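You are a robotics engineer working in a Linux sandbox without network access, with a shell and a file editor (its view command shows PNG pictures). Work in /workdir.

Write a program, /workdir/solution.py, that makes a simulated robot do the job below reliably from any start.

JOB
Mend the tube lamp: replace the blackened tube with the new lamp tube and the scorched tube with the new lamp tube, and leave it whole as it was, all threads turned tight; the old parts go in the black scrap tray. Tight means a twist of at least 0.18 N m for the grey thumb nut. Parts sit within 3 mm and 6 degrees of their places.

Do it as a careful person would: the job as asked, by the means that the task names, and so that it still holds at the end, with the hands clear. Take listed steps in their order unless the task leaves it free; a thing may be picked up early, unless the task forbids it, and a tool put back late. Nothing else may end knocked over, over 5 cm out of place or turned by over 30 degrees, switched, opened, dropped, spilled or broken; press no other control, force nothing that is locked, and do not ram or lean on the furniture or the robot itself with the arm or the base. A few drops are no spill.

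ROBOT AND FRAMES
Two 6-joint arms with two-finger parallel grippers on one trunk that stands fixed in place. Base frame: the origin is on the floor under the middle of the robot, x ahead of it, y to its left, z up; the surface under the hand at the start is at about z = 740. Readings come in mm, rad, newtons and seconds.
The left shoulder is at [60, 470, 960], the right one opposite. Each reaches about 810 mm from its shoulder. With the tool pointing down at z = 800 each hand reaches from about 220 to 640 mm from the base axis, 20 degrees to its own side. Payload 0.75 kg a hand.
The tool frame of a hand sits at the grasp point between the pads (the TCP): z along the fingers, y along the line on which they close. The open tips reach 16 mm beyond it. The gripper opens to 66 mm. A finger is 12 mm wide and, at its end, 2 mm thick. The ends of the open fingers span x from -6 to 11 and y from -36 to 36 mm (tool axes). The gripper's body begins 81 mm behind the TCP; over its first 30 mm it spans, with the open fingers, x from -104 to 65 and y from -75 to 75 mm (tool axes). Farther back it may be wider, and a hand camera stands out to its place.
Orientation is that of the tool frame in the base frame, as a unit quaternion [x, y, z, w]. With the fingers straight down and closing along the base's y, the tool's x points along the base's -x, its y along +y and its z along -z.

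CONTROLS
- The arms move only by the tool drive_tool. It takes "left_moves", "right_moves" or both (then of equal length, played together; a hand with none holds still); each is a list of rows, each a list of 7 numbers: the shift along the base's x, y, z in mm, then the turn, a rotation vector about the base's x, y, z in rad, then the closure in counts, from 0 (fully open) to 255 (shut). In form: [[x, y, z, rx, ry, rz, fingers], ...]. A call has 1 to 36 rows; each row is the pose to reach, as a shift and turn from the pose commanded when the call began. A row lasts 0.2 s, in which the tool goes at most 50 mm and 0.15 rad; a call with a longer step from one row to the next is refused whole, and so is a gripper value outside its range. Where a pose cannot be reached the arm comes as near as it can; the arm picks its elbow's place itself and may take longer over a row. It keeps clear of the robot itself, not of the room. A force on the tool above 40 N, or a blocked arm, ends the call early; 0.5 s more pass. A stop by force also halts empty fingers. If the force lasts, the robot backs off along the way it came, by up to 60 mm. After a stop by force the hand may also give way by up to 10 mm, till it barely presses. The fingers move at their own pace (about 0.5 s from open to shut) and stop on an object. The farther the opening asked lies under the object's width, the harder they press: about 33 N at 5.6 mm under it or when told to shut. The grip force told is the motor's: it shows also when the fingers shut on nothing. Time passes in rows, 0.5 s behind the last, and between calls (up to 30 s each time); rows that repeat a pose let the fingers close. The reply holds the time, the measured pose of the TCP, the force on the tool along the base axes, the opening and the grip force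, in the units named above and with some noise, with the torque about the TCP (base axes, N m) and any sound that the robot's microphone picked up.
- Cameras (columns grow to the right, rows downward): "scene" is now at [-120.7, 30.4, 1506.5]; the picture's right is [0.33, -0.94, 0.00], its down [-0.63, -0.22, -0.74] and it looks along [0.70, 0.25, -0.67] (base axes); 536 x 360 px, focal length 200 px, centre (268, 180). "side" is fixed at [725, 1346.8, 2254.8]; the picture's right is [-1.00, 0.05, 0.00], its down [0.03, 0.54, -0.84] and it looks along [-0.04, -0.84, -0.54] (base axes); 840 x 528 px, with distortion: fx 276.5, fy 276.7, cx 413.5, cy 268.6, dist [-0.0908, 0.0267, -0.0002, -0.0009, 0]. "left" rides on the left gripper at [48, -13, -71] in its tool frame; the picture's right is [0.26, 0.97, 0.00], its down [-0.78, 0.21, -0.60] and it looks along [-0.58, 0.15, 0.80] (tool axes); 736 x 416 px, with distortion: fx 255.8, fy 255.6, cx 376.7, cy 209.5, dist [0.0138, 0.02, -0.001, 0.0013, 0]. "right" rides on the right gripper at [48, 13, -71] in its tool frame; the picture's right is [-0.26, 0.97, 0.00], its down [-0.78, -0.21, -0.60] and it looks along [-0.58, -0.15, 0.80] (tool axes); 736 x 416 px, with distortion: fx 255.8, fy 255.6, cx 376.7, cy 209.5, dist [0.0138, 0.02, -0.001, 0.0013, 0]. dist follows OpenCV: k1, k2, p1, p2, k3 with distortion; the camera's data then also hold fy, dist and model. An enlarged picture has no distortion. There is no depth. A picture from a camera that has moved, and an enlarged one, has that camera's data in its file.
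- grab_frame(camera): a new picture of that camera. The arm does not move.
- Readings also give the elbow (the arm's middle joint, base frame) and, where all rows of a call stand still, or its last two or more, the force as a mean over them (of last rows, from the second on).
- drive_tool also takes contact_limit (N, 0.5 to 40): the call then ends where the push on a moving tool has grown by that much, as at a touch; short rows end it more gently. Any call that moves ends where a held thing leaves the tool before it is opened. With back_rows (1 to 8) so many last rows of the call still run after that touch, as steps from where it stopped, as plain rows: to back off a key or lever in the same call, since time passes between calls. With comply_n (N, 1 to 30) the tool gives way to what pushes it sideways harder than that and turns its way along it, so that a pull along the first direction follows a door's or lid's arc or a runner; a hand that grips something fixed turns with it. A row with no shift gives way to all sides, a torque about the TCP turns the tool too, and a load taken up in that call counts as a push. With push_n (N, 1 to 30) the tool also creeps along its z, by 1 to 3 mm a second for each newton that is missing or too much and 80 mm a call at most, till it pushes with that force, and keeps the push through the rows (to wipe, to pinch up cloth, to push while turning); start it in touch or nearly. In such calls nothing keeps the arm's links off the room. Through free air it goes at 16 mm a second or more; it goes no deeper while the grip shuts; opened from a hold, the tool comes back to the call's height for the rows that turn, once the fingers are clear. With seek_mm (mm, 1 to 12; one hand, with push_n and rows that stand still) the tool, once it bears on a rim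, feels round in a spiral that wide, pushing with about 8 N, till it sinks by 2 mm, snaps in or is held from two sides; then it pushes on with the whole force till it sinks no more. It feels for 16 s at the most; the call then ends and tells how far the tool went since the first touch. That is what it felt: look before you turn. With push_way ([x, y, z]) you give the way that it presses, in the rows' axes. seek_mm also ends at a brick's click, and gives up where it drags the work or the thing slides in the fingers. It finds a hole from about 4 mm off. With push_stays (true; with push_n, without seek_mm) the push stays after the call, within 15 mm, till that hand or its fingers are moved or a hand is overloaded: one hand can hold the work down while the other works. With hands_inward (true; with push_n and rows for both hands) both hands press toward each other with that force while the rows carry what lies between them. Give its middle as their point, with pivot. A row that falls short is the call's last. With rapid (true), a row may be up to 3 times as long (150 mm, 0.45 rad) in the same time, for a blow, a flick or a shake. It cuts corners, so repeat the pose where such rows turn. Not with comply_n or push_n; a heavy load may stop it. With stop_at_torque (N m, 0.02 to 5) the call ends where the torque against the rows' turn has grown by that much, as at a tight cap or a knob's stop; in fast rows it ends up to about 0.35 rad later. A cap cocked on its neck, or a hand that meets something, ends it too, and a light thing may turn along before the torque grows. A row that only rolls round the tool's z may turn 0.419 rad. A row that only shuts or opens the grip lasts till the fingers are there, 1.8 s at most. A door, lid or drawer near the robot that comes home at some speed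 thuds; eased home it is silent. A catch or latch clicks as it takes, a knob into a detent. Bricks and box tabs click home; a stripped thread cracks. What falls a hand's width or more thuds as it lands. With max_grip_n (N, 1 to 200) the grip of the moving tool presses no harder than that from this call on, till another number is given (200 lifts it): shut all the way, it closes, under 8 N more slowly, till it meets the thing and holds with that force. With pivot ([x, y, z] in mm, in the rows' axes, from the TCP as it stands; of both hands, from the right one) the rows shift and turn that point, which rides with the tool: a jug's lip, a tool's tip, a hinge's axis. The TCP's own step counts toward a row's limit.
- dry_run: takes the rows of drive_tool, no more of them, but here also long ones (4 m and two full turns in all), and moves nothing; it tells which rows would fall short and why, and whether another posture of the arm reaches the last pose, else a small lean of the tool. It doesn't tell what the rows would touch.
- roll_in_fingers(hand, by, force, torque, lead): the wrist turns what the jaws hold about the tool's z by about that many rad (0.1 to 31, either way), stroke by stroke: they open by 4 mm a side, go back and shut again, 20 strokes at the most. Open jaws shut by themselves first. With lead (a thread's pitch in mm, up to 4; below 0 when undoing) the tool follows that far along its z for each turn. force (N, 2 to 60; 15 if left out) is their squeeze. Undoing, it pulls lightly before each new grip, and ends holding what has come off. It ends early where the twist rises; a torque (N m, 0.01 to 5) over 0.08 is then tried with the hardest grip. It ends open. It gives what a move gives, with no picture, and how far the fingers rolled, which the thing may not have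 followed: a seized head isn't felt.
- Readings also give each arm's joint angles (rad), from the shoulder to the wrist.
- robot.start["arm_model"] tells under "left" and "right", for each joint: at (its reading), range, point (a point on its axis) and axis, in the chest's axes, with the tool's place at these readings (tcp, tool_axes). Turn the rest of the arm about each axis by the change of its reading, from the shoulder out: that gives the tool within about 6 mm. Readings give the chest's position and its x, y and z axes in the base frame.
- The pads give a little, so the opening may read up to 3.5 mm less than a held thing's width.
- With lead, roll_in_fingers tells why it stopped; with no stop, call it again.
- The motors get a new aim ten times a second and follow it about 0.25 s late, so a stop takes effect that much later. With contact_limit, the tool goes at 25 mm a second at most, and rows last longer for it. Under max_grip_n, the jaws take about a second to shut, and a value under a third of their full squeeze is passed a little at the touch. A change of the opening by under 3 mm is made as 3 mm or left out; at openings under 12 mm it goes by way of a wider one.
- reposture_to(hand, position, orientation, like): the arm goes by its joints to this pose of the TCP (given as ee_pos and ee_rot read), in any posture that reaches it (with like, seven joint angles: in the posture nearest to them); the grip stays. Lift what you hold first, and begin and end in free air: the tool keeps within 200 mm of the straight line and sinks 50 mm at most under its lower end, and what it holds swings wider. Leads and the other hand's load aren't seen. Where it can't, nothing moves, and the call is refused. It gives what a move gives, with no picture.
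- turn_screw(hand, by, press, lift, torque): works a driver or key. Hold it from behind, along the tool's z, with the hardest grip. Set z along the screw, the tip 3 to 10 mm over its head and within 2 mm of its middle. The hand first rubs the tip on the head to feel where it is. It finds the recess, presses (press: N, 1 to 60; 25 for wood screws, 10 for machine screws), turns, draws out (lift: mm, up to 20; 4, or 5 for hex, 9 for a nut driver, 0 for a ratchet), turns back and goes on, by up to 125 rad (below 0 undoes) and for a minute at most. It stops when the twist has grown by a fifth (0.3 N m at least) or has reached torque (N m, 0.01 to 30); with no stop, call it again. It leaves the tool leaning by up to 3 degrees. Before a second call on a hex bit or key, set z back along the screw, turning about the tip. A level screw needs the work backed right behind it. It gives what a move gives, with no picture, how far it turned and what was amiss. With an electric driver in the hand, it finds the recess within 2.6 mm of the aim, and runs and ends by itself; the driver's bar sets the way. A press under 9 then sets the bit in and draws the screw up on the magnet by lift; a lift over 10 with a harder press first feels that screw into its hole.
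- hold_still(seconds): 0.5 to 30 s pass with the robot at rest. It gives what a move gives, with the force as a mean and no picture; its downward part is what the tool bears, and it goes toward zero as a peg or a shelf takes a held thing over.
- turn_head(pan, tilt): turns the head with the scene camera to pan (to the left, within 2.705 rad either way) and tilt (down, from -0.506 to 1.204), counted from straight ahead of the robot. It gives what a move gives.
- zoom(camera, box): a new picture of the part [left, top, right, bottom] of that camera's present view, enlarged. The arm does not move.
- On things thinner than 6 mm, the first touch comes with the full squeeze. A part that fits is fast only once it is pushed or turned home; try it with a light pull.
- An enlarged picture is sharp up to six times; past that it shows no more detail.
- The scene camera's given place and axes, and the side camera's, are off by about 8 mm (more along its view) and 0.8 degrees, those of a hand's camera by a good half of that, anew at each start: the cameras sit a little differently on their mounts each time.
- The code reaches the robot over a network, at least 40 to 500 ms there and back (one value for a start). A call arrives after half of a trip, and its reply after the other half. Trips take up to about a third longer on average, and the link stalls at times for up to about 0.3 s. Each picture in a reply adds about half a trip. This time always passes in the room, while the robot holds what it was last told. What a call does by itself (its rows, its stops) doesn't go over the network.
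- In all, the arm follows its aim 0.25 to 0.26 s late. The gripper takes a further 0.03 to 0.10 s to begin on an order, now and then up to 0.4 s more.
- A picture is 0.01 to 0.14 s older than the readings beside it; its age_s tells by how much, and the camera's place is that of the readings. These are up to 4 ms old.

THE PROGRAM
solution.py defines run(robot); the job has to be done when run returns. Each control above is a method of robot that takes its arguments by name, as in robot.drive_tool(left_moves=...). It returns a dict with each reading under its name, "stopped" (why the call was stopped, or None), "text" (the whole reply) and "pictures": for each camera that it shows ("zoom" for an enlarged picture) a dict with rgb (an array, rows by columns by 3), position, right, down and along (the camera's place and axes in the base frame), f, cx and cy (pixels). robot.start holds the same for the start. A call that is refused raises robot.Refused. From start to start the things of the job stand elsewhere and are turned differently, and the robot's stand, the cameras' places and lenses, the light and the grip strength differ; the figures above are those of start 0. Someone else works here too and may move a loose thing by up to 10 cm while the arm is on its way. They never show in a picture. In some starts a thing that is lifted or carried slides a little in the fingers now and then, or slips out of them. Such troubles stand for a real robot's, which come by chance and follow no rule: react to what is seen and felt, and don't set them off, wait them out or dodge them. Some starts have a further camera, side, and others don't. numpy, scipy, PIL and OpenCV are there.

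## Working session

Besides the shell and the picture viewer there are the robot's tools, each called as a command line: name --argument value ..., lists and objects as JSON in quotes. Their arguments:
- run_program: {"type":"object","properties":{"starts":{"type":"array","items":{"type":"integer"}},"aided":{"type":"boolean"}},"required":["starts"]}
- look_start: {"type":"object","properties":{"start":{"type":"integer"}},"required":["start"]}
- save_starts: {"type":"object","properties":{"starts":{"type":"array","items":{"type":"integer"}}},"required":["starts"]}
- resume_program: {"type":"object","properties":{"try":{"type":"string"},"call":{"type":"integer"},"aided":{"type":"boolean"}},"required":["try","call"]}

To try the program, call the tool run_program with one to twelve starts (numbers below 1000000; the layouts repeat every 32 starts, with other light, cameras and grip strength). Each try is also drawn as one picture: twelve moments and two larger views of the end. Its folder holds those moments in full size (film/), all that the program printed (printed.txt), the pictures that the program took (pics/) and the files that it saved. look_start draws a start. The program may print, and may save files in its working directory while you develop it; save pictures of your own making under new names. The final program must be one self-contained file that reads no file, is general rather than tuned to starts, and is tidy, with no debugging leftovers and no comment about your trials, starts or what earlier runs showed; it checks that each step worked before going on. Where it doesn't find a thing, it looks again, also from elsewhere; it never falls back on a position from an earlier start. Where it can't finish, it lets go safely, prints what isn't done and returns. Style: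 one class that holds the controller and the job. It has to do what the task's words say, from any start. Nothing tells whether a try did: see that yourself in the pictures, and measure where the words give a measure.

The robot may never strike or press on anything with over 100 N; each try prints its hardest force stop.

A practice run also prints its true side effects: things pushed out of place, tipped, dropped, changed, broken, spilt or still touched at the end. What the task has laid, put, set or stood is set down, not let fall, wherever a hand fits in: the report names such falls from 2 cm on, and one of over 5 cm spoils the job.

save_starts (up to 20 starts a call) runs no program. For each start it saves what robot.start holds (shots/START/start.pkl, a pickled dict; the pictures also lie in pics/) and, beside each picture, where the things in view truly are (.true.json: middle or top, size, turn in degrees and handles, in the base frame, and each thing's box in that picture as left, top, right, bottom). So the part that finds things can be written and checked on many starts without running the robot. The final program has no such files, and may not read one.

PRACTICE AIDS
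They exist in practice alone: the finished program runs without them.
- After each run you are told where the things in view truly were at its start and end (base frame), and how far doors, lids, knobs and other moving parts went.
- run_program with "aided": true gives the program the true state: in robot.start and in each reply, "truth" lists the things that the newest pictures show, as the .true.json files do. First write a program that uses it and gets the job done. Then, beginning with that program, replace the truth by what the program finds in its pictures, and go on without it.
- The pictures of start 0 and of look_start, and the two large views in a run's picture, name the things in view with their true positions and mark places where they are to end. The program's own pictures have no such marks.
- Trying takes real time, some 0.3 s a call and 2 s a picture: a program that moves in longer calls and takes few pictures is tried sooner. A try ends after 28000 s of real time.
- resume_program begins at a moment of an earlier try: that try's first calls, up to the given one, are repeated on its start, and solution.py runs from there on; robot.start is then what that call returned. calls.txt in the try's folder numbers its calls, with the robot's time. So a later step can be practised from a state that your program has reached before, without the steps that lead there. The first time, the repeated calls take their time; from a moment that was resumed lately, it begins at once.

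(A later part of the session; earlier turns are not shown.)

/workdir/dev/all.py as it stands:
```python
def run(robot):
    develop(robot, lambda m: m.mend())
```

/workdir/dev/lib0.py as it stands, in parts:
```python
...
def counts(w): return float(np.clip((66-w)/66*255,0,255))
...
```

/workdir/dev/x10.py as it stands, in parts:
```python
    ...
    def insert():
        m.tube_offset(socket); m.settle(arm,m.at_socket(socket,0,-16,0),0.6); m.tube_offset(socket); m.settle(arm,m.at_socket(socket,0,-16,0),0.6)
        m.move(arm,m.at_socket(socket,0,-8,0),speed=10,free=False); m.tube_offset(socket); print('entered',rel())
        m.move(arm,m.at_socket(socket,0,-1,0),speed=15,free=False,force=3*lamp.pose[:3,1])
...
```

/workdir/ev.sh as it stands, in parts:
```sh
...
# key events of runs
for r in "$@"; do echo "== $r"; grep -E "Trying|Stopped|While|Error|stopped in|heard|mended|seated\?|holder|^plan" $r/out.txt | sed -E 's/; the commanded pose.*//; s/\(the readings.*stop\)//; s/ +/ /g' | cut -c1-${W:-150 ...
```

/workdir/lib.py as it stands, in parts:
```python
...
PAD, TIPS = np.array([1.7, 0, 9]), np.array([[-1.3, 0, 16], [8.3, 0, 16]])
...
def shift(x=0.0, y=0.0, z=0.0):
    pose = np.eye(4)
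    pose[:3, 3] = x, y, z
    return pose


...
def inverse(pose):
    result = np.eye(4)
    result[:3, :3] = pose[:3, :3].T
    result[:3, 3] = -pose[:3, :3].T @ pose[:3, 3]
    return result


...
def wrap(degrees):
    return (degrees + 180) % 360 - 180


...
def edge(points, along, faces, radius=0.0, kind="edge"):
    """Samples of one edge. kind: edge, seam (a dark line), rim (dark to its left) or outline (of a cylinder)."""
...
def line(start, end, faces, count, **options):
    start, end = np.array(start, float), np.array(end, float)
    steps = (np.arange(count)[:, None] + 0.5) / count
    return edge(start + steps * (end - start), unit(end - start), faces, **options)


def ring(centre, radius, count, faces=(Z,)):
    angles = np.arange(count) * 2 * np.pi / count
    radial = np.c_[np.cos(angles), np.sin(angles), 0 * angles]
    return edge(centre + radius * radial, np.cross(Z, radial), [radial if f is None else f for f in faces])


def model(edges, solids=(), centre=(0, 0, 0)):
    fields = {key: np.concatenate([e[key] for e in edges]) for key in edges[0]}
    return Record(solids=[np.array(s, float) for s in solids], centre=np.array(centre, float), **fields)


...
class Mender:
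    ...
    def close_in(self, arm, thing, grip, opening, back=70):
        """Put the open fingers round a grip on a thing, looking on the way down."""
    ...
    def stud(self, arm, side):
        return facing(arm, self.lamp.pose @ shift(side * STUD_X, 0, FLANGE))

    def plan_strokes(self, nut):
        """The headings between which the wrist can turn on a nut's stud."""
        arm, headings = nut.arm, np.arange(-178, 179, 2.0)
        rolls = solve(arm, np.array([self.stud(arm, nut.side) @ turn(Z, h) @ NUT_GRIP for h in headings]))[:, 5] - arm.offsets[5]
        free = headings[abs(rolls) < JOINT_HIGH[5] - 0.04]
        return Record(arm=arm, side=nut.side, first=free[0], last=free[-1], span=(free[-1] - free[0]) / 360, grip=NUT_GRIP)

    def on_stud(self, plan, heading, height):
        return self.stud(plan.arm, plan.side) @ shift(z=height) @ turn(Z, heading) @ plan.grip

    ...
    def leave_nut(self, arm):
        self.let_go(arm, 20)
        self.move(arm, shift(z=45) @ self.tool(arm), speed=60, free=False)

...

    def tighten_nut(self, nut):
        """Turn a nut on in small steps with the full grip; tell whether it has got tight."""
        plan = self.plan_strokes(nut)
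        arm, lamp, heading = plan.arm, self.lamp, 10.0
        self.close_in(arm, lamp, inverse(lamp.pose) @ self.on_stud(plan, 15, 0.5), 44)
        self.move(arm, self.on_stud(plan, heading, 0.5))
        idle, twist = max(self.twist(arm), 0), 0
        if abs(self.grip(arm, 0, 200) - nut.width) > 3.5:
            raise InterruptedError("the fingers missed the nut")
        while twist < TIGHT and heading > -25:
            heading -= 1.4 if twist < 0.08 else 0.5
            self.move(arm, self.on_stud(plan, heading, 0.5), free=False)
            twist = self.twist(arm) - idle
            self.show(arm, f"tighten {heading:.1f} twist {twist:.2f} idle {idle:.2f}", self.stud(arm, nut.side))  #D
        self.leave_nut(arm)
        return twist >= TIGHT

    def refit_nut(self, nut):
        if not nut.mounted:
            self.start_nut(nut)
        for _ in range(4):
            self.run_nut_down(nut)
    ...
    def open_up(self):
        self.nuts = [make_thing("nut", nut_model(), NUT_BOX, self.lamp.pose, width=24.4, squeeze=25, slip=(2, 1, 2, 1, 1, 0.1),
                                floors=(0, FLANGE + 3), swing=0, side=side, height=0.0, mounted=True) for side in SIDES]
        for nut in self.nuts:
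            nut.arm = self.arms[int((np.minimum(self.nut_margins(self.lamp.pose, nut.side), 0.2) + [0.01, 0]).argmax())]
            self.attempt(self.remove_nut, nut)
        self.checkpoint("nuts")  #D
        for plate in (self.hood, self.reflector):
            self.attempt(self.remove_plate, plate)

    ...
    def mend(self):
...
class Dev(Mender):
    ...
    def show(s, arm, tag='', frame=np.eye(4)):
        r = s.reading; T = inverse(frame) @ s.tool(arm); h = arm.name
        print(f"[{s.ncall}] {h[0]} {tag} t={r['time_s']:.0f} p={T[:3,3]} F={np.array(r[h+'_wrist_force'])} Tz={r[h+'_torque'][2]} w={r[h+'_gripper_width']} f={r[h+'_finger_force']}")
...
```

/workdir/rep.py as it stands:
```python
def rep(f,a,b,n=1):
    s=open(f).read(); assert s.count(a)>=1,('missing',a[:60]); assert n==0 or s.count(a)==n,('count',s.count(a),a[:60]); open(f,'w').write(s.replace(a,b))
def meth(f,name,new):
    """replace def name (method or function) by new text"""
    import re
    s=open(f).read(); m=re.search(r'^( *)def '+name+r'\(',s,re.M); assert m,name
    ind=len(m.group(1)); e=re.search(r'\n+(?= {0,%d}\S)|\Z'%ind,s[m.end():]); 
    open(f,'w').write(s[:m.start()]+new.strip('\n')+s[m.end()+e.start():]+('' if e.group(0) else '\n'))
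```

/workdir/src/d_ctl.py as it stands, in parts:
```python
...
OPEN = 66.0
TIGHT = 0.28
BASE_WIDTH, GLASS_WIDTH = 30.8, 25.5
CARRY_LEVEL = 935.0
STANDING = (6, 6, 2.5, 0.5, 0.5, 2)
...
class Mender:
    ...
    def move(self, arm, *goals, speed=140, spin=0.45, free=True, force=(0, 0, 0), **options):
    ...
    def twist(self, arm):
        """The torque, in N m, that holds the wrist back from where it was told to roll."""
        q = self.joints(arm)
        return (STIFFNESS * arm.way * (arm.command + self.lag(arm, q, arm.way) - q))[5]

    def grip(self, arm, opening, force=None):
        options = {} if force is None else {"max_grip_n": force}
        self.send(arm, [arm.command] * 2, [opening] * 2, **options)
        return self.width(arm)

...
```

```bash
cd /workdir; for s in 137 132 70; do echo $s; grep -E "^\[\{" runs/039_start$s/out.txt | cut -c1-400 | tail -1; grep -E " (undo|do) " runs/039_start$s/out.txt | sed -E 's/.* (undo|do) ([-0-9.]+)\.0 twist ([-0-9.]+) yaw ([-0-9.]+) nut ([-0-9]+).*Tz=([-0-9.]+) w=([0-9.]+) f=([0-9.]+)/\2:\3,\6,\5/' | tr '\n' ' '; echo; grep "^    <" runs/039_start$s/out.txt | tail -4 | cut -c1-200; done
```

```text
137
[{'name': 'grey thumb nut', 'centre': [434.0, 242.0, 855.0], 'size': [26.0, 26.0, 14.0], 'yaw': -114.0, 'tilt': 0, 'foot_top_z': [848.0, 862.0]}, {'name': 'grey thumb nut', 'centre': [388.0, 2.0, 855.0], 'size': [26.0, 26.0, 14.0], 'yaw': -101.0, 'tilt': 0, 'foot_top_z': [848.0, 862.0]}]
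16:0.21,-0.21,-100 18:0.27,-0.29,-99 20:0.25,-0.21,-97 22:0.18,-0.25,-94 24:0.23,-0.23,-93 26:0.20,-0.17,-90 28:0.13,-0.14,-88 30:0.11,-0.14,-86 32:0.02,-0.06,-83 34:0.04,-0.05,-81 36:0.02,0.01,-79 38:-0.01,-0.03,-77 40:0.05,-0.03,-75 42:0.05,-0.04,-73 44:0.04,-0.02,-71 46:0.06,-0.04,-69 48:0.04,-0.05,-67 47:0.08,0.06,-67 45:0.10,0.06,-69 43:0.07,0.06,-71 41:0.05,0.05,-73 39:0.02,0.03,-75 37:0.04,0.03,-77 35:-0.02,0.05,-79 33:0.01,0.03,-81 31:-0.01,0.05,-83 29:0.05,0.11,-85 27:0.07,0.12,-87 25:0.17,0.16,-88 23:0.13,0.11,-90 21:0.15,0.14,-91 19:0.21,0.17,-92 17:0.22,0.26,-93 15:0.14,0.15,-93 13:0.17,0.2,-94 11:0.19,0.21,-95 9:0.25,0.25,-97 7:0.28,0.24,-98 5:0.26,0.32,-99 3:0.29,0.3,-101 1:0.39,0.34,-102 -1:0.42,0.45,-104 -3:0.44,0.43,-105 -5:0.48,0.45,-106 -7:0.50,0.46,-107 -9:0.50,0.54,-109 -11:0.54,0.56,-110 -13:0.61,0.62,-111 -15:0.57,0.6,-111 -17:0.59,0.63,-112 -19:0.55,0.58,-112 -21:0.56,0.55,-112 -23:0.54,0.54,-112 -25:0.41,0.38,-112 -27:0.30,0.3,-113 -29:0.32,0.31,-113 -31:0.35,0.35,-113 -33:0.42,0.42,-113 -35:0.43,0.47,-113 -37:0.47,0.5,-113 -39:0.47,0.49,-113 -41:0.25,0.29,-113 -43:0.27,0.26,-113 -45:0.31,0.29,-114 -47:0.47,0.52,-114 -49:0.28,0.31,-114 
132
[{'name': 'grey thumb nut', 'centre': [486.0, 214.0, 855.0], 'size': [26.0, 26.0, 14.0], 'yaw': -125.0, 'tilt': 0, 'foot_top_z': [848.0, 862.0]}, {'name': 'grey thumb nut', 'centre': [388.0, -9.0, 855.0], 'size': [26.0, 26.0, 14.0], 'yaw': -114.0, 'tilt': 0, 'foot_top_z': [848.0, 862.0]}]
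16:0.14,-0.15,-111 18:0.22,-0.27,-111 20:0.28,-0.23,-111 22:0.21,-0.22,-111 24:0.21,-0.17,-111 26:0.25,-0.25,-111 28:0.35,-0.28,-110 30:0.25,-0.21,-108 32:0.20,-0.19,-105 34:0.13,-0.21,-103 36:0.15,-0.14,-101 38:0.13,-0.16,-99 40:0.14,-0.07,-97 42:0.10,-0.06,-95 44:0.03,-0.01,-92 46:0.09,-0.06,-90 48:0.01,0.0,-88 47:0.00,0.03,-89 45:-0.01,0.07,-91 43:0.00,0.01,-93 41:-0.00,-0.01,-95 39:0.05,0.04,-97 37:0.11,0.15,-99 35:0.16,0.15,-100 33:0.17,0.13,-102 31:0.17,0.24,-104 29:0.21,0.27,-106 27:0.25,0.27,-107 25:0.23,0.3,-109 23:0.29,0.3,-111 21:0.30,0.36,-113 19:0.30,0.34,-114 17:0.38,0.43,-116 15:0.42,0.42,-117 13:0.44,0.51,-118 11:0.43,0.48,-119 9:0.52,0.55,-120 7:0.47,0.46,-121 5:0.42,0.43,-122 3:0.34,0.38,-122 1:0.36,0.39,-122 -1:0.39,0.4,-122 -3:0.28,0.28,-123 -5:0.14,0.2,-123 -7:0.17,0.16,-123 -9:0.15,0.15,-123 -11:0.23,0.28,-123 -13:0.33,0.36,-123 -15:0.32,0.29,-124 -17:0.30,0.3,-124 -19:0.28,0.33,-124 -21:0.13,0.11,-124 -23:0.22,0.21,-124 -25:0.04,0.13,-124 -27:0.04,0.08,-124 -29:0.04,0.05,-124 -31:0.08,0.11,-124 -33:0.14,0.12,-124 -35:0.23,0.21,-124 -37:0.11,0.11,-124 -39:0.23,0.26,-124 -41:0.15,0.2,-125 -43:0.18,0.23,-125 -45:0.18,0.24,-125 -47:0.22,0.25,-125 -49:0.20,0.29,-125 
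70
[{'name': 'grey thumb nut', 'centre': [423.0, 190.0, 855.0], 'size': [26.0, 26.0, 14.0], 'yaw': -116.0, 'tilt': 0, 'foot_top_z': [848.0, 862.0]}, {'name': 'grey thumb nut', 'centre': [361.0, -46.0, 855.0], 'size': [26.0, 26.0, 14.0], 'yaw': -105.0, 'tilt': 0, 'foot_top_z': [848.0, 862.0]}]
16:0.13,-0.05,-104 18:0.31,-0.26,-104 20:0.25,-0.3,-101 22:0.21,-0.24,-99 24:0.22,-0.24,-97 26:0.19,-0.2,-95 28:0.19,-0.08,-93 30:0.14,-0.11,-90 32:0.11,-0.08,-88 34:0.10,-0.06,-86 36:0.06,-0.03,-84 38:0.06,-0.05,-82 40:0.07,-0.02,-80 42:0.04,-0.02,-78 44:0.02,-0.05,-75 46:0.04,-0.03,-74 48:0.04,-0.03,-72 47:0.03,0.0,-72 45:0.07,-0.03,-74 43:0.05,-0.03,-76 41:0.04,0.02,-78 39:0.05,-0.02,-80 37:0.04,0.04,-82 35:0.08,0.02,-84 33:0.03,0.0,-86 31:0.07,0.06,-88 29:0.01,0.0,-89 27:0.11,0.12,-91 25:0.15,0.16,-92 23:0.17,0.17,-94 21:0.15,0.17,-95 19:0.22,0.24,-96 17:0.22,0.24,-97 15:0.24,0.26,-98 13:0.19,0.24,-100 11:0.23,0.24,-101 9:0.29,0.26,-102 7:0.31,0.29,-104 5:0.33,0.37,-105 3:0.37,0.38,-106 1:0.41,0.42,-107 -1:0.49,0.49,-109 -3:0.40,0.42,-110 -5:0.52,0.48,-111 -7:0.50,0.55,-112 -9:0.58,0.57,-113 -11:0.49,0.45,-114 -13:0.43,0.42,-114 -15:0.42,0.44,-114 -17:0.35,0.34,-114 -19:0.35,0.34,-114 -21:0.33,0.34,-114 -23:0.25,0.22,-114 -25:0.26,0.3,-114 -27:0.28,0.22,-114 -29:0.15,0.16,-114 -31:0.25,0.25,-115 -33:0.23,0.21,-115 -35:0.33,0.33,-115 -37:0.45,0.41,-115 -39:0.48,0.51,-115 -41:0.54,0.64,-115 -43:0.55,0.58,-115 -45:0.51,0.59,-116 -47:0.55,0.58,-116 -49:0.48,0.47,-116 
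```

```bash
cd /workdir; cat src/a_geo.py src/f_plan.py
```

```text
"""Mend the tube lamp. Lengths are in mm, angles in rad unless a name says degrees."""
from functools import partial
from itertools import product
from types import SimpleNamespace as Record

import cv2
import numpy as np
from scipy.optimize import least_squares
from scipy.spatial import KDTree
from scipy.spatial.transform import Rotation

X, Y, Z = np.eye(3)
TABLE = 740.0
PAD, TIPS = np.array([1.7, 0, 9]), np.array([[-1.3, 0, 16], [8.3, 0, 16]])


# ---------------------------------------------------------------- geometry

def shift(x=0.0, y=0.0, z=0.0):
    pose = np.eye(4)
    pose[:3, 3] = x, y, z
    return pose


def rotation(vector):
    pose = np.eye(4)
    pose[:3, :3] = cv2.Rodrigues(np.array(vector, float))[0]
    return pose


def turn(axis, degrees):
    return rotation(axis * np.radians(degrees))


def about(point, pose):
    """The motion `pose`, made about a point."""
    return shift(*point) @ pose @ shift(*-np.asarray(point, float))


def inverse(pose):
    result = np.eye(4)
    result[:3, :3] = pose[:3, :3].T
    result[:3, 3] = -pose[:3, :3].T @ pose[:3, 3]
    return result


def apply(pose, points):
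    return np.asarray(points, float) @ pose[:3, :3].T + pose[:3, 3]


def rotvec(pose):
    return Rotation.from_matrix(pose[:3, :3]).as_rotvec()


def difference(goal, pose):
    """Shift and turn, in the common frame, that lead from pose to goal."""
    return np.r_[goal[:3, 3] - pose[:3, 3], rotvec(goal @ inverse(pose))]


def norm(vector):
    return float(np.linalg.norm(vector))


def unit(vectors):
    return vectors / (np.linalg.norm(vectors, axis=-1, keepdims=True) + 1e-12)


def wrap(degrees):
    return (degrees + 180) % 360 - 180


def yaw_of(pose):
    return np.degrees(np.arctan2(pose[1, 0], pose[0, 0]))


def tipped(x, y, z, front=0.0, left=0.0):
    """A plate's pose from its seat, with its front and its left side lowered by so many degrees."""
    return shift(x, y, z) @ about(84 * Z, turn(X, front) @ turn(Y, -left))


def on_table(x, y, yaw):
    return shift(x, y, TABLE) @ turn(Z, yaw)


def levelled(pose, point):
    """The pose, turned level about a point of its own frame."""
    return shift(*apply(pose, point)) @ turn(Z, yaw_of(pose)) @ shift(*-point)


def hand(point, heading, lean=0.0):
    """Tool pose, fingers down; the camera looks, and the fingers lean, toward the heading."""
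    return shift(*point) @ turn(Z, heading) @ turn(Y, 180 - lean)


def pinch(point, heading, lean=0.0):
    """Tool pose with the pads' middle over a point and the lowest fingertip at its height."""
    pose = hand([0, 0, 0], heading, lean)
    pad, low = apply(pose, PAD), apply(pose, TIPS)[:, 2].min()
    return shift(*(np.asarray(point) - [pad[0], pad[1], low])) @ pose


def between_pads(held):
    """A thing's pose in the tool frame once the fingers have centred and squared it."""
    k = abs(held[1, :3]).argmax()
    held = about(PAD, rotation(np.cross(held[:3, k], Y * np.sign(held[1, k])))) @ held
    return shift(y=-held[1, 3]) @ held


def lattice(low, high, pitch):
    """Points that fill a box."""
    ticks = (np.linspace(a, b, int((b - a) / pitch) + 2) for a, b in zip(low, high))
    return np.stack(np.meshgrid(*ticks), -1).reshape(-1, len(low))


def shortlist(costs):
    """Some indices by rising cost, close together among the cheapest and ever farther apart."""
    return np.argsort(costs)[np.unique(np.geomspace(1, len(costs), 30).astype(int)) - 1] if len(costs) else []


def ease(count):
    return (1 - np.cos(np.pi * np.arange(1, count + 1) / count)) / 2


# ---------------------------------------------------------------- the arms

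UPPER, OFFSET, FOREARM, WRIST, REACH = 300.0, 59.7, 300.0, 199.7, 603.0
JOINTS = [0, 1, 3, 4, 5, 6]
STIFFNESS = np.array([62.0, 300, 300, 60, 160, 9])
JOINT_LOW = np.array([-2.6, -1.4, 0.40, -1.9, 0.25, -2.97])
JOINT_HIGH = np.array([2.6, 1.17, 2.90, 1.9, 2.13, 2.97])
HAND_BOXES = (((-29, -45, -70), (27, 45, -35)), ((-30, -78, -97), (30, 78, -70)), ((30, -36, -100), (65, 36, -62)),
              ((-104, -35, -140), (-30, 35, -85)), ((-36, -42, -240), (36, 42, -97)))
HAND_POINTS = np.concatenate([lattice(*box, 22) for box in HAND_BOXES])


def chain(arm, q):
    """The frames of the six joints and of the tool."""
    frames = [shift(*arm.shoulder) @ rotation(arm.sign * q[0] * Z)]
    for step, axis, angle in ((shift(), Y, q[1]), (shift(OFFSET, 0, UPPER), Y, q[2]),
                              (shift(z=FOREARM), arm.sign * Z, q[3]), (shift(), Y, q[4]),
                              (shift(), arm.sign * Z, q[5]), (shift(z=WRIST), Z, 0.0)):
        frames.append(frames[-1] @ step @ rotation(axis * angle))
    return frames


def forward(arm, q):
    return chain(arm, q)[-1]


def jacobian(arm, q):
    frames = chain(arm, q)
    roll = arm.sign * Z
    axes = [f[:3, :3] @ a for f, a in zip(frames, (roll, Y, Y, roll, Y, roll))]
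    return np.array([np.r_[np.cross(a, frames[-1][:3, 3] - f[:3, 3]), a]
                     for f, a in zip(frames, axes)]).T


def solve(arm, pose):
    """Joint angles for a tool pose, or for a stack of poses; one too far away gives a straight elbow."""
    wrist = pose[..., :3, 3] - WRIST * pose[..., :3, 2] - arm.shoulder
    azimuth = np.arctan2(wrist[..., 1], wrist[..., 0])
    upper, kink = np.hypot(OFFSET, UPPER), np.arctan2(OFFSET, UPPER)
    elbow = np.arccos(np.clip(((wrist ** 2).sum(-1) - upper ** 2 - FOREARM ** 2) / (2 * upper * FOREARM), -1, 1))
    lift = (np.arctan2(np.hypot(wrist[..., 0], wrist[..., 1]), wrist[..., 2])
            - np.arctan2(FOREARM * np.sin(elbow), upper + FOREARM * np.cos(elbow)))
    forearm = Rotation.from_euler("ZY", np.stack([azimuth, lift + elbow], -1)).as_matrix()
    m = np.moveaxis(forearm.swapaxes(-1, -2) @ pose[..., :3, :3], (-2, -1), (0, 1))
    return np.stack([arm.sign * azimuth, lift - kink, elbow + kink, arm.sign * np.arctan2(m[1, 2], m[0, 2]),
                     np.arccos(np.clip(m[2, 2], -1, 1)), arm.sign * np.arctan2(m[2, 1], -m[2, 0])], -1)


def gravity(q):
    """Levers of the arm's own weight at each joint, in m."""
    fore = np.sin(q[1] + q[2])
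    grip = fore * np.cos(q[4]) + np.cos(q[1] + q[2]) * np.sin(q[4]) * np.cos(q[3])
    elbow = 0.3 * fore + 0.07 * grip
    return np.array([0, 0.3 * np.sin(q[1]) + 0.06 * np.cos(q[1]) + elbow * 0.7, elbow,
                     0.3 * fore * np.sin(q[4]) * np.sin(q[3]), 0.3 * grip, 0])


def hand_points(poses):
    poses = np.array(poses)
    return HAND_POINTS @ poses[:, :3, :3].swapaxes(1, 2) + poses[:, None, :3, 3]


def hand_gaps(poses, others):
    """How far a hand at each of a stack of poses stays from one at any of the other poses, up to 60 mm."""
    distances, _ = KDTree(hand_points(others).reshape(-1, 3)).query(hand_points(poses), distance_upper_bound=60)
    return np.minimum(distances.min(1), 60)


def facing(arm, poses):
    """The poses' places, turned about the vertical so that their x points away from the arm's shoulder."""
    outward = unit((poses[..., :3, 3] - arm.shoulder) * [1, 1, 0])
    result = poses.copy()
    result[..., :3, :3] = np.stack([outward, np.cross(Z, outward), 0 * outward + Z], -1)
    return result


def waist_lever(arm, poses):
    """The lever that a push along a pose's y has about the arm's first joint, which is the softest."""
    return abs(np.cross(poses[..., :3, 3] - arm.shoulder, poses[..., :3, 1])[..., 2])


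def within_reach(arm, pose):
    """The pose, drawn in level toward the shoulder as far as the arm's length demands."""
    wrist = apply(pose, -WRIST * Z) - arm.shoulder
    excess = norm(wrist[:2]) - np.sqrt(max((REACH - 4) ** 2 - wrist[2] ** 2, 0))
    return shift(*-max(excess, 0) * unit(wrist[:2])) @ pose


# ---------------------------------------------------------------- the map of the table

MAP_LOW, MAP_HIGH, MAP_CELL = np.array([150.0, -750.0]), np.array([900.0, 950.0]), 5.0
MAP_POINTS = np.dstack([*np.meshgrid(*(np.arange(a, b, MAP_CELL) for a, b in zip(MAP_LOW, MAP_HIGH))),
                        np.full(((MAP_HIGH - MAP_LOW) / MAP_CELL).astype(int)[::-1], TABLE)])


def corners(low, high):
    return np.array([[x, y, z] for x in (low[0], high[0]) for y in (low[1], high[1]) for z in (low[2], high[2])], float)


def footprint(pose, box, grow=0.0):
    cells = (apply(pose, corners(*np.array(box) + [[-grow], [grow]]))[:, :2] - MAP_LOW) / MAP_CELL
    covered = np.zeros(MAP_POINTS.shape[:2], np.uint8)
    return cv2.fillConvexPoly(covered, cv2.convexHull(cells.round().astype(np.int32)), 1) > 0


def depths(region):
    """How far each cell lies inside a region of the map; below zero outside it."""
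    inside = np.pad(region, 1).astype(np.uint8)
    distance = cv2.distanceTransform(inside, cv2.DIST_L2, 5) - cv2.distanceTransform(1 - inside, cv2.DIST_L2, 5)
    return distance[1:-1, 1:-1] * MAP_CELL


def map_values(field, points):
    cells = np.clip(((points[..., :2] - MAP_LOW) / MAP_CELL).round().astype(int), 0, np.array(field.shape[::-1]) - 1)
    return field[cells[..., 1], cells[..., 0]]


def least(field, poses, box):
    """The least value of a map under a box, for each of a stack of poses."""
    points = lattice(box[0][:2], box[1][:2], 30) @ poses[:, :2, :2].swapaxes(1, 2) + poses[:, None, :2, 3]
    return map_values(field, points).min(1)


def arrange(points, yaws):
    """A stack of level poses: each of the points with each of the yaws."""
    poses = np.repeat([turn(Z, yaw) for yaw in yaws], len(points), 0)
    poses[:, :3, 3] = np.tile(points, (len(yaws), 1))
    return poses

    # ---- planning

    def room(self, *things):
        """The distance of each of the map's cells from the trays, the loose things and the given ones."""
        covered = [footprint(thing.pose, thing.box) for thing in (self.stock, self.scrap, *self.loose, *things)]
        return depths(~np.any(covered, 0))

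    def holder_margin(self, lamps):
        """The right arm's margin for pressing on the middle of the lamp's rear housing."""
        place = facing(self.right, lamps @ shift(0, 125, FLANGE))
        return np.max([self.lifted_margin(self.right, place @ pinch([0, 0, 0], 0, lean), 30) for lean in (35, 50)], 0)

    def holder_grip(self, socket, brace):
        """How the right hand best presses on the lamp, in line with a socket and clear of the left hand there."""
        arm, lamp, grips, worth = self.right, resting(self.lamp), [], []
        places = [shift(x, y, FLANGE) for x in range(-75, 116, 38) for y in (114 - brace, 128 - brace)] + [shift(124, y, 88) for y in (-45, 45)]
        tilts = list(product(range(-40, 41, 20), range(20, 61, 10), (0, 90, -90, 150, -150)))
        for swing, lean, roll in tilts:
            tilt = hand([0, 0, 0], swing, lean) @ turn(Z, roll)
            tips = apply(tilt, TIPS)
            grips += list(facing(arm, lamp @ places) @ shift(*-tips[tips[:, 2].argmin()]) @ tilt)
            worth += [-abs(place[0, 3] - SOCKETS[socket][0, 3]) / 4 - abs(place[1, 3] - 100) / 20
                      - abs(swing) / 8 - ((lean - 30) / 8) ** 2 - abs(roll) / 50 for place in places]
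        grips, worth = np.array(grips), worth + np.random.default_rng(self.tries).normal(0, 2 * self.tries, len(worth))
        body = hand_points(grips)[:, HAND_POINTS[:, 2] < -50]
        clear = body[..., 2].min(1) > TABLE + 45
        for obstacle, height in ((depths(~footprint(lamp, LAMP_BOX)), 124), (self.room(), 80), (self.from_clutter, 250)):
            clear &= ((map_values(obstacle, body) > 12) | (body[..., 2] > TABLE + height)).all(1)
        margins = self.lifted_margin(arm, grips, 30)
        usable = np.flatnonzero(clear & (margins > 0))
        busy = [lamp @ SOCKETS[socket] @ shift(0, y, z) @ BASE_GRIP for y, z in ((2, 0), (-18, 0), (-18, 35), (0, 35), (-30, 70), (-30, 120))]
        if len(usable):
            gaps = hand_gaps(grips[usable], busy)
            best = (worth[usable] + 2 * np.minimum(gaps, 30) + 400 * np.minimum(margins[usable], 0.08)).argmax()
            g = inverse(lamp) @ grips[usable[best]]; print("holder", socket, apply(g, [5, 0, 16])[:2].round(), tilts[usable[best] // len(places)], gaps[best].round(), margins[usable[best]].round(2))  #D
            if gaps[best] > 18:
                return inverse(lamp) @ grips[usable[best]]
        return None

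    def nut_margins(self, lamps, side):
        return np.array([self.lifted_margin(arm, facing(arm, lamps @ shift(side * STUD_X, 0, FLANGE)) @ NUT_GRIP, 30)
                         for arm in self.arms])

    def working_margin(self, lamps):
        """How well the arms reach all that they have to do on the lamp, for a stack of its poses."""
        margins = [self.lifted_margin(self.left, lamps @ socket @ shift(y=y) @ BASE_GRIP, 40)
                   for socket in SOCKETS[::3] for y in (4, -18)]
        margins += [self.nut_margins(lamps, side).max(0) for side in SIDES]
        return np.min([*margins, self.holder_margin(lamps)], 0)

    def choose_grip(self, thing, *poses):
        """The arm and the grip that suit a thing best in all of these poses."""
        def worth(option):
            arm, grip = option
            return min(*self.lifted_margin(arm, np.array(poses) @ grip), 0.2) - 0.3 * (1 + grip[2, 2]) - 0.01 * arm.sign
        arm, grip = max(((arm, grip) for arm in self.arms for grip in thing.grips), key=worth)
        if self.margin(arm, np.array(poses) @ grip).min() < 0:
            raise RuntimeError(f"the {thing.name} is out of reach")
        return arm, grip

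    def plate_margins(self, plate, poses):
        """The margins for holding the hood or the reflector, by arm and grip."""
        return np.array([self.lifted_margin(arm, poses @ grip, 70) for arm in self.arms for grip in plate.grips])

    def plate_places(self, plate, room, overhang):
        """The poses in which a plate can lie on the table, and how clear of other things each is."""
        points = MAP_POINTS[::2, ::2][(np.minimum(room, self.from_clutter)[::2, ::2] > 80) & (self.from_edge[::2, ::2] > 50)]
        places = arrange(points[points[:, 0] < 720] - plate.box[0][2] * Z, np.arange(-180, 180, 10))
        clear = np.min([least(self.from_clutter, places, plate.box) - 10, least(room, places, plate.box),
                        least(self.from_edge, places, plate.box) + overhang], 0)
        return places[clear > 5], clear[clear > 5]

    def way_is_clear(self, plate, start, end):
        """Whether a plate can be carried from one pose to the other without coming near the clutter."""
        arm, grip = self.choose_grip(plate, start, end)
        path = self.route(arm, solve(arm, start @ grip) - arm.offsets, end @ grip, 200, 1)
        poses = np.array([forward(arm, q + arm.offsets) for q in path]) @ inverse(grip)
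        return least(self.from_clutter, poses, plate.box).min() > 15

    def lamp_can_slide(self, goal, room):
        """Whether the lamp gets to a pose without coming nearer to anything than it is now, or than is safe."""
        here = resting(self.lamp)
        step = difference(goal, here)
        poses = np.array([shift(*share * step[:3]) @ here @ rotation(share * step[3:]) for share in np.linspace(0, 1, 9)])
        gaps = least(np.minimum(room, self.from_clutter), poses, LAMP_BOX)
        return gaps.min() >= min(gaps[0] - 2, 12)

    def plan_bench(self, stay):
        """Where the lamp is best worked on (None: where it is), and where its hood can wait meanwhile.

        stay is what it is worth, in mm of dragging, to leave the lamp where it stands."""
        here, room = resting(self.lamp), self.room()
        steps = np.array([[x, y, 0] for x in range(-150, 151, 10) for y in range(-300, 201, 10)])
        lamps = np.concatenate([[here], arrange(here[:3, 3] + steps, yaw_of(here) + np.arange(-70, 21, 10))])
        cost = np.linalg.norm(lamps[:, :2, 3] - here[:2, 3], axis=1) + 3 * np.degrees(np.arccos(np.clip(lamps[:, :2, 0] @ here[:2, 0], -1, 1)))
        cost += 1.2 * np.maximum(waist_lever(self.left, lamps) - 250, 0)
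        spare = np.min([least(self.from_clutter, lamps, LAMP_BOX) - 10, least(self.from_edge, lamps, LAMP_BOX),
                        least(room, lamps, LAMP_BOX) - 35, 100 * self.working_margin(lamps) - 2], 0)
        spare[0] = min(least(room, lamps[:1], LAMP_BOX)[0] - 35, 100 * self.working_margin(here) - 2)
        cost[1:] += 12 * np.maximum(12 - spare[1:], 0)
        cost[0] += (150 - 40 * spare[0]) * (spare[0] < 0) - stay

        hoods, clear = self.plate_places(self.hood, room, 40)
        reaches = self.plate_margins(self.hood, hoods) > 0.08

        plans = []
        for k in np.argsort(cost)[:250]:
            if plans and cost[k] > min(plan.cost for plan in plans):
                break
            usable = np.flatnonzero(reaches[self.plate_margins(self.hood, lamps[k]) > (0.12 if k else 0.03)].any(0))
            if not len(usable) or not self.lamp_can_slide(lamps[k], room):
                continue
            gap = np.minimum(clear[usable], least(depths(~footprint(lamps[k], LAMP_BOX)), hoods[usable], HOOD_BOX) - 6 * (k > 0))
            extra = 8 * np.maximum(28 - gap, 0) + np.linalg.norm(hoods[usable, :2, 3] - lamps[k][:2, 3], axis=1) / 20
            for j in shortlist(extra):
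                if gap[j] > 5 and self.way_is_clear(self.hood, lamps[k], hoods[usable[j]]):
                    plans.append(Record(lamp=lamps[k] if k else None, hood=hoods[usable[j]], cost=cost[k] + extra[j]))
                    plans[-1].gap, plans[-1].spare = gap[j], spare[k]  #D
                    break
        if not plans:
            raise RuntimeError("there is no room for the hood")
        return min(plans, key=lambda plan: plan.cost)

    def reflector_place(self):
        """Where the reflector can wait: on the table if there is room, else on the hood."""
        plate, lamp = self.reflector, resting(self.lamp)
        places, clear = self.plate_places(plate, self.room(self.lamp, Record(pose=self.hood.place, box=HOOD_BOX)), 0)
        reached = (self.plate_margins(plate, places) > 0.08)[self.plate_margins(plate, lamp) > 0.03].any(0)
        places, clear = places[reached], clear[reached]
        for k in shortlist(8 * np.maximum(30 - clear, 0) + np.linalg.norm(places[:, :2, 3] - lamp[:2, 3], axis=1) / 20):
            if clear[k] > 10 and self.way_is_clear(plate, lamp, places[k]):
                print("reflector place", places[k][:2, 3], clear[k].round())  #D
                return places[k]
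        return None

    def nut_place(self, arm):
        """A bare spot near the arm's hand where a nut is out of the way."""
        plates = [Record(pose=plate.place, box=plate.box) for plate in (self.hood, self.reflector) if plate.place is not None]
        clear = np.min([self.room(*plates) - 45, self.from_edge - 35, self.from_clutter - 110,
                        depths(~footprint(self.lamp.pose, LAMP_BOX)) - 110], 0)[::2, ::2]
        places = facing(arm, arrange(MAP_POINTS[::2, ::2].reshape(-1, 3), [0]))
        worth = np.minimum(np.minimum(clear.ravel(), 50 * (self.lifted_margin(arm, places @ NUT_GRIP, 80) - 0.1)), 15)
        print("nut place", worth.max().round())  #D
        return places[(worth - np.linalg.norm(places[:, :3, 3] - self.tool(arm)[:3, 3], axis=1) / 100).argmax()]

    def bare_place(self, arm):
        """A spot of the table where the hand can leave whatever it carries."""
        thing = arm.thing
        room = np.min([self.room(self.lamp), self.from_edge, self.from_clutter - 40], 0)
        places = arrange(MAP_POINTS[::4, ::4].reshape(-1, 3) - thing.box[0][2] * Z, range(0, 360, 20))
        places = places @ turn(Y, 180 * (arm.held[2, 2] > 0))
        reach = 150 * self.lifted_margin(arm, places @ inverse(arm.held))
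        return places[np.minimum(least(room, places, thing.box), reach).argmax()]
```

```bash
cd /workdir; cp lib.py old/lib_ctx9.py; cat > src/c_models.py <<'E'


# ---------------------------------------------------------------- the things
# The lamp's frame, which its seated hood and reflector share, has its origin on the table between the two studs,
# x to the lamp's right and y to its rear.

SIDES = (-1, 1)
STUD_X, STUD_TOP, FLANGE = 122.0, 119.0, 108.0
NUT_WIDTH, NUT_HEIGHT = 24.5, 14.0
BASE_WIDTH, GLASS_WIDTH = 30.8, 25.5
SLOTS = [shift(x, 60, 22) for x in (-29, 29)]
SOCKETS = [shift(x, 85, 66) for x in (-75, -25, 25, 75)]
LAMP_BOX = (-135, -87, 0), (135, 153, 118)
HOOD_BOX = (-133, -85, 88.5), (133, 85, 134)
REFLECTOR_BOX = (-113, -75, 57), (113, 75, 99)
TRAY_BOX = (-66, -105, 0), (66, 105, 29)
TUBE_BOX = (-16, -140, -10), (16, 13, 10)
NUT_BOX = (-13, -13, 0), (13, 13, 14)


def finger_model(width):
    edges, inner = [], width / 2
    for s in SIDES:
        edges += [line([-2.7, s * (inner + 0.4), 12], [-22.9, s * (inner + 5.9), -44], [Z], 30, kind="outline"),
                  line([8.7, s * (inner + 2.8), 14.2], [15.1, s * (inner + 16), -17], [Z], 24, kind="outline"),
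                  line([0.1, s * inner, 15.95], [6.9, s * inner, 15.95], [Z], 8, kind="outline")]
    return model(edges)


def finger_hulls(width):
    blade = [[-1, -0.7, 17], [10.5, -0.7, 17], [10.5, 3, 17], [17, 16, -14], [20, 22, -35], [19, 4.5, -35],
             [-29, 6, -58], [-29, 20, -58]]
    root = [[18, 5, -30], [18, 28, -30], [25, 5, -38], [25, 28, -38], [27, 6, -50], [27, 32, -50],
            [22, 7, -62], [26, 45, -64], [-29, 7, -62], [-29, 45, -62]]
    return [(np.array(hull) + [TIPS[0, 0], width / 2, 0]) * [1, s, 1] for s in SIDES for hull in (blade, root)]


def box_edges(low, high, radius=0.0, pitch=3.0):
    """The twelve edges of a box, rounded by a radius."""
    middle, half = (np.array(low) + high) / 2, (np.array(high) - low) / 2 - radius
    edges = []
    for along, a, b in ((X, Y, Z), (Y, Z, X), (Z, X, Y)):
        count = max(3, int(2 * round(half @ along) / pitch))
        for s, t in product(SIDES, SIDES):
            edges.append(line(middle + half * (s * a + t * b - along), middle + half * (s * a + t * b + along),
                              [s * a, t * b], count, radius=radius))
    return edges


def hood_edges():
    """Two flat flanges, an arch between them, a lip all round and a handle on top."""
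    wide, deep, seam, arch, lip = 132.3, 83.7, 110.0, 7.6, 89.0
    across = np.linspace(-0.97, 0.97, 40)
    edges = []
    for s in SIDES:
        edges += [line([s * wide, -deep, FLANGE], [s * wide, deep, FLANGE], [Z, s * X], 30),
                  line([s * wide, -deep, lip], [s * wide, deep, lip], [s * X], 20),
                  line([s * seam, -deep, FLANGE], [s * seam, deep, FLANGE], [Z], 24, kind="seam"),
                  line([-36.5, s * 5.1, 130], [36.5, s * 5.1, 130], [Z, s * Y], 14, radius=4),
                  line([s * 35.5, -7.1, 130], [s * 35.5, 7.1, 130], [Z, s * X], 4, radius=4),
                  edge(np.c_[across * seam, 0 * across + s * deep, FLANGE + arch * (1 - across ** 2)], X, [Z, s * Y]),
                  line([-wide, s * deep, lip], [wide, s * deep, lip], [s * Y], 40)]
        edges += [line([s * seam, t * deep, FLANGE], [s * wide, t * deep, FLANGE], [Z, t * Y], 5) for t in SIDES]
    solids = [([-wide, -deep, lip], [wide, deep, FLANGE]), ([-39.5, -9.1, 110], [39.5, 9.1, 133]),
              ([-70, -deep, 100], [70, deep, FLANGE + 0.7 * arch])]
    return edges, solids


def rear_edges():
    """The housing behind the hood, with the label on its top."""
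    wide, back, top, label = 130.6, 149.1, 108.3, 100.2
    edges = [line([3 - wide, back - 2, top - 2], [wide - 3, back - 2, top - 2], [Z, Y], 40, radius=2)]
    edges += [line([-label, y, top], [label, y, top], [Z], 30) for y in (96.2, 141.2)]
    for s in SIDES:
        edges += [line([s * (wide - 2), 86.7, top - 2], [s * (wide - 2), back - 3, top - 2], [Z, s * X], 12, radius=2),
                  line([s * label, 96.2, top], [s * label, 141.2, top], [Z], 8)]
    return edges, [([-wide, 82.7, 0], [wide, back, top])]


def frame_edges():
    """The side walls with their studs, and the bar across the front."""
    outer, inner, deep, top = 132.0, 113.6, 84.0, 87.7
    edges = [line([-outer, -deep, top], [outer, -deep, top], [Z, -Y], 40),
             line([-105, -76.7, 88.5], [105, -76.7, 88.5], [Z, Y], 34)]
    solids = [([-outer, -deep, 80], [outer, -76.7, 88.5])]
    for s in SIDES:
        edges += [line([s * outer, -deep, top], [s * outer, deep, top], [Z, s * X], 30),
                  line([s * inner, -75, top], [s * inner, 80, top], [Z, -s * X], 30)]
        edges += [line([s * STUD_X, 0, top + 4], [s * STUD_X, 0, STUD_TOP - 1], [ZERO], 6, radius=3 * t, kind="outline")
                  for t in SIDES]
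        solids.append(np.sort([[s * inner, -deep, 0], [s * outer, deep, top]], 0))
    return edges, solids


def tube_edges(with_plug=False):
    """The tube, with the origin where its plug leaves its base and the plug along y."""
    base, plug = ([-16, -24, -10], [16, 0, 10]), ([-6.6, 0, -5.4], [6.6, 13, 5.4])
    edges = box_edges(*base, radius=3, pitch=2.7) + box_edges(*plug, pitch=2.7) * with_plug
    glass = []
    for x in (-7.2, 7.2):
        edges += [line([x, -26, 0], [x, -135, 0], [ZERO], 24, radius=6 * t, kind="outline") for t in SIDES]
        edges.append(line([x - 3, -137, 0], [x + 3, -137, 0], [-Y], 3, radius=3, kind="outline"))
        glass.append(([x - 4.6, -138, -4.6], [x + 4.6, -24, 4.6]))
    return edges, [base, plug, *glass]


def reflector_edges():
    wide, deep, top = 112.8, 74.6, 84.5
    handle = [-25, -4, top], [25, 4, 98.9]
    edges = box_edges(*handle)
    for s in SIDES:
        edges += [line([s * wide, -deep, top], [s * wide, deep, top], [Z], 30),
                  line([-wide, s * deep, top], [wide, s * deep, top], [Z], 44)]
    return edges, [handle]


def moved(edges, solids, offset):
    return [{**e, "points": e["points"] + offset} for e in edges], [np.array(s) + offset for s in solids]


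def assembly(parts, centre):
    return model(sum((edges for edges, _ in parts), []), sum((solids for _, solids in parts), []), centre)


def closed_lamp():
    return assembly([hood_edges(), rear_edges()], (0, 0, FLANGE))


def open_lamp(sockets=(), reflector=False):
    """The lamp without its hood, with its reflector or with tubes in the given sockets."""
    tubes = [moved(*tube_edges(), SOCKETS[k][:3, 3]) for k in sockets]
    return assembly([frame_edges(), rear_edges(), *tubes] + [reflector_edges()] * reflector, (0, 20, 88))


def hood_model():
    edges, solids = hood_edges()
    return model(edges + [ring([s * STUD_X, 0, FLANGE], 3.2, 10) for s in SIDES], solids, (0, 0, FLANGE))


def reflector_model():
    return model(*reflector_edges(), (0, 0, 86))


def tube_model(with_plug=True):
    return model(*tube_edges(with_plug), (0, -12, 0))


def nut_model():
    return model([ring(NUT_HEIGHT * Z, NUT_WIDTH / 2, 32), ring(NUT_HEIGHT * Z, 3.3, 10)], centre=NUT_HEIGHT * Z)


def scrap_model():
    """The black tray: the inside of its rim and the outside of its foot."""
    edges = []
    for out, half, length in ((X, 64, 104), (Y, 104, 64)):
        for way in (-out, out):
            along = (length - 10) * np.cross(Z, way)
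            for middle, face in ((half * way + 29 * Z, 0.15 * Z - way), ((half - 0.5) * way, way)):
                edges.append(line(middle - along, middle + along, [face], round(length / 20) * 8, kind="rim"))
    return model(edges, centre=(0, 0, 29))


def stock_model():
    """The blue tray with the new tubes in it."""
    edges = []
    for across, along, half, length in ((X, Y, 65, 90), (Y, X, 100, 55)):
        for out in (-across, across):
            for inset, z, faces in ((0, 11.5, [Z, out]), (3, 11.5, [Z, -out]), (2, 0, [out])):
                middle = (half - inset) * out + z * Z
                edges.append(line(middle - length * along, middle + length * along, faces, length // 3 + 3))
    return assembly([(edges, []), *[moved(*tube_edges(with_plug=True), slot[:3, 3]) for slot in SLOTS]], (0, 0, 20))
E
cat > e.py <<'E'
from rep import *
import re,glob
a,b,g,d,e='src/a_geo.py','src/b_vision.py','src/g_job.py','src/d_ctl.py','src/e_find.py'
rep(a,'X, Y, Z = np.eye(3)\n','X, Y, Z = np.eye(3)\nZERO = np.zeros(3)\n')
rep(a,'''def wrap(degrees):
    return (degrees + 180) % 360 - 180


''','')
rep(d,'''TIGHT = 0.28
BASE_WIDTH, GLASS_WIDTH = 30.8, 25.5
''','''TIGHT, FIRM = 0.24, 0.30
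''')
for f in glob.glob('src/*.py'):
    s=open(f).read(); s=re.sub(r'(?<![\d.])0 \* [XZ]\b','ZERO',s); open(f,'w').write(s)
meth(b,'ring','''def ring(centre, radius, count):
    angles = np.arange(count) * 2 * np.pi / count
    radial = np.c_[np.cos(angles), np.sin(angles), 0 * angles]
    return edge(centre + radius * radial, np.cross(Z, radial), [Z])
''')
rep(g,'width=24.4,','width=NUT_WIDTH,')
meth(g,'tighten_nut','''    def tighten_nut(self, nut):
        """Turn a nut on in small steps with the full grip; tell whether it has got tight.

        The wrist's friction blurs the twist, so only what holds over three steps in a row counts."""
        plan = self.plan_strokes(nut)
        arm, lamp = plan.arm, self.lamp
        self.close_in(arm, lamp, inverse(lamp.pose) @ self.on_stud(plan, 15, 0.5), 44)
        self.move(arm, self.on_stud(plan, 10, 0.5))
        idle, twists, reached = max(self.twist(arm), 0), [0, 0], 0
        if abs(self.grip(arm, 0, 200) - nut.width) > 3.5:
            raise InterruptedError("the fingers missed the nut")
        for heading in range(8, -50, -2):
            self.move(arm, self.on_stud(plan, heading, 0.5), free=False)
            twists.append(self.twist(arm) - idle)
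            reached = max(reached, min(twists[-3:]))
            self.show(arm, f"tighten {heading:.1f} twist {twists[-1]:.2f} idle {idle:.2f}", self.stud(arm, nut.side))  #D
            if reached >= FIRM:
                break
        self.leave_nut(arm)
        return reached >= TIGHT
''')
for f in (b,d):
    s=open(f).read(); open(f,'w').write('\n'+s)
E
python3 e.py; ./mk.sh dev/all.py; cat > t41.py <<'E'
import sys; sys.path.insert(0,'old')
import lib as N, lib_ctx9 as O, numpy as np
for c in ['finger_model(30)','closed_lamp()','open_lamp([0,2],True)','open_lamp()','hood_model()','reflector_model()','tube_model()','tube_model(False)','nut_model()','scrap_model()','stock_model()']:
    a,b=vars(eval('N.'+c)),vars(eval('O.'+c))
    print(c,all(np.shape(a[k])==np.shape(b[k]) and np.allclose(a[k],b[k]) for k in b))
E
./py t41.py; cat chk.py; cat > final.sh <<'E'
#!/bin/bash
# final build -> $1 (default solution.py)
out=${1:-solution.py}
{ cat src/[a-y]_*.py | grep -v '#D$'; printf '\n\ndef run(robot):\n    Mender(robot).mend()\n'; } > $out
python3 -m py_compile $out && python3 chk.py $out; wc -l $out; awk 'length>120' $out | wc -l
E
chmod +x final.sh; ./final.sh v/final.py
```

```text
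finger_model(30) True
closed_lamp() True
open_lamp([0,2],True) True
open_lamp() True
hood_model() True
reflector_model() True
tube_model() True
tube_model(False) True
nut_model() True
scrap_model() True
stock_model() True
import ast,builtins,sys,symtable,re
src=open(sys.argv[1]).read(); tree=ast.parse(src); top=symtable.symtable(src,'x','exec')
g={s.get_name() for s in top.get_symbols() if s.is_assigned() or s.is_imported() or s.is_namespace()}|set(dir(builtins))
used=set()
def walk(t):
    for s in t.get_symbols():
        if s.is_referenced() and (s.is_global() or t is top):
            used.add(s.get_name())
            if s.get_name() not in g: print('undefined',s.get_name(),t.get_name())
        if t.get_type()=='function' and s.is_local() and not s.is_referenced() and s.get_name() not in('_','self','.0') and not any(s.get_name() in [x.get_name() for x in c.get_symbols()] for c in t.get_children()): print('unused local',s.get_name(),t.get_name())
    for c in t.get_children(): walk(c)
walk(top)
print('unused globals',g-used-set(dir(builtins)))
defs={n.name:n for c in tree.body if isinstance(c,ast.ClassDef) for n in c.body if isinstance(n,ast.FunctionDef)}
fns={n.name:n for n in tree.body if isinstance(n,ast.FunctionDef)}
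attrs={n.attr for n in ast.walk(tree) if isinstance(n,ast.Attribute) and isinstance(n.ctx,ast.Store)}
seen=set()
def arity(d,n,k):
    if any(isinstance(a,ast.Starred) for a in n.args) or any(x.arg is None for x in n.keywords): return
    a=d.args; lo=len(a.args)-len(a.defaults)-k; hi=99 if a.vararg else len(a.args)-k
    kw=[x.arg for x in n.keywords if x.arg in [p.arg for p in a.args]]
    if not lo<=len(n.args)+len(kw)<=hi: print('arity',d.name,n.lineno)
for n in ast.walk(tree):
    if isinstance(n,ast.Attribute) and isinstance(n.value,ast.Name) and n.value.id=='self':
        seen.add(n.attr)
        if n.attr not in defs and n.attr not in attrs: print('no attr',n.attr,n.lineno)
    if isinstance(n,ast.Call):
        f=n.func
        if isinstance(f,ast.Attribute) and isinstance(f.value,ast.Name) and f.value.id=='self' and f.attr in defs: arity(defs[f.attr],n,1)
        if isinstance(f,ast.Name) and f.id in fns: arity(fns[f.id],n,0)
print('unused methods',set(defs)-seen)
unused local side find_edges
unused local score search
unused local label wood_likeness
unused local width finger_hulls
unused local blade finger_hulls
unused local root finger_hulls
unused local offset moved
unused local goal press
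unused local arm map_table
unused local view believe
unused local view askew
unused local near askew
unused local yaws find
unused local place holder_margin
unused local socket holder_grip
unused local brace holder_grip
unused local lamps nut_margins
unused local side nut_margins
unused local plate plate_margins
unused local poses plate_margins
unused local step lamp_can_slide
unused local grip_level make_plate
unused local plan stroke
unused local height stroke
unused local rise stroke
unused local lane discard_tube
unused local offset push_tube_home
unused globals {'run'}
unused methods {'__init__', 'mend'}
2017 v/final.py
34
```

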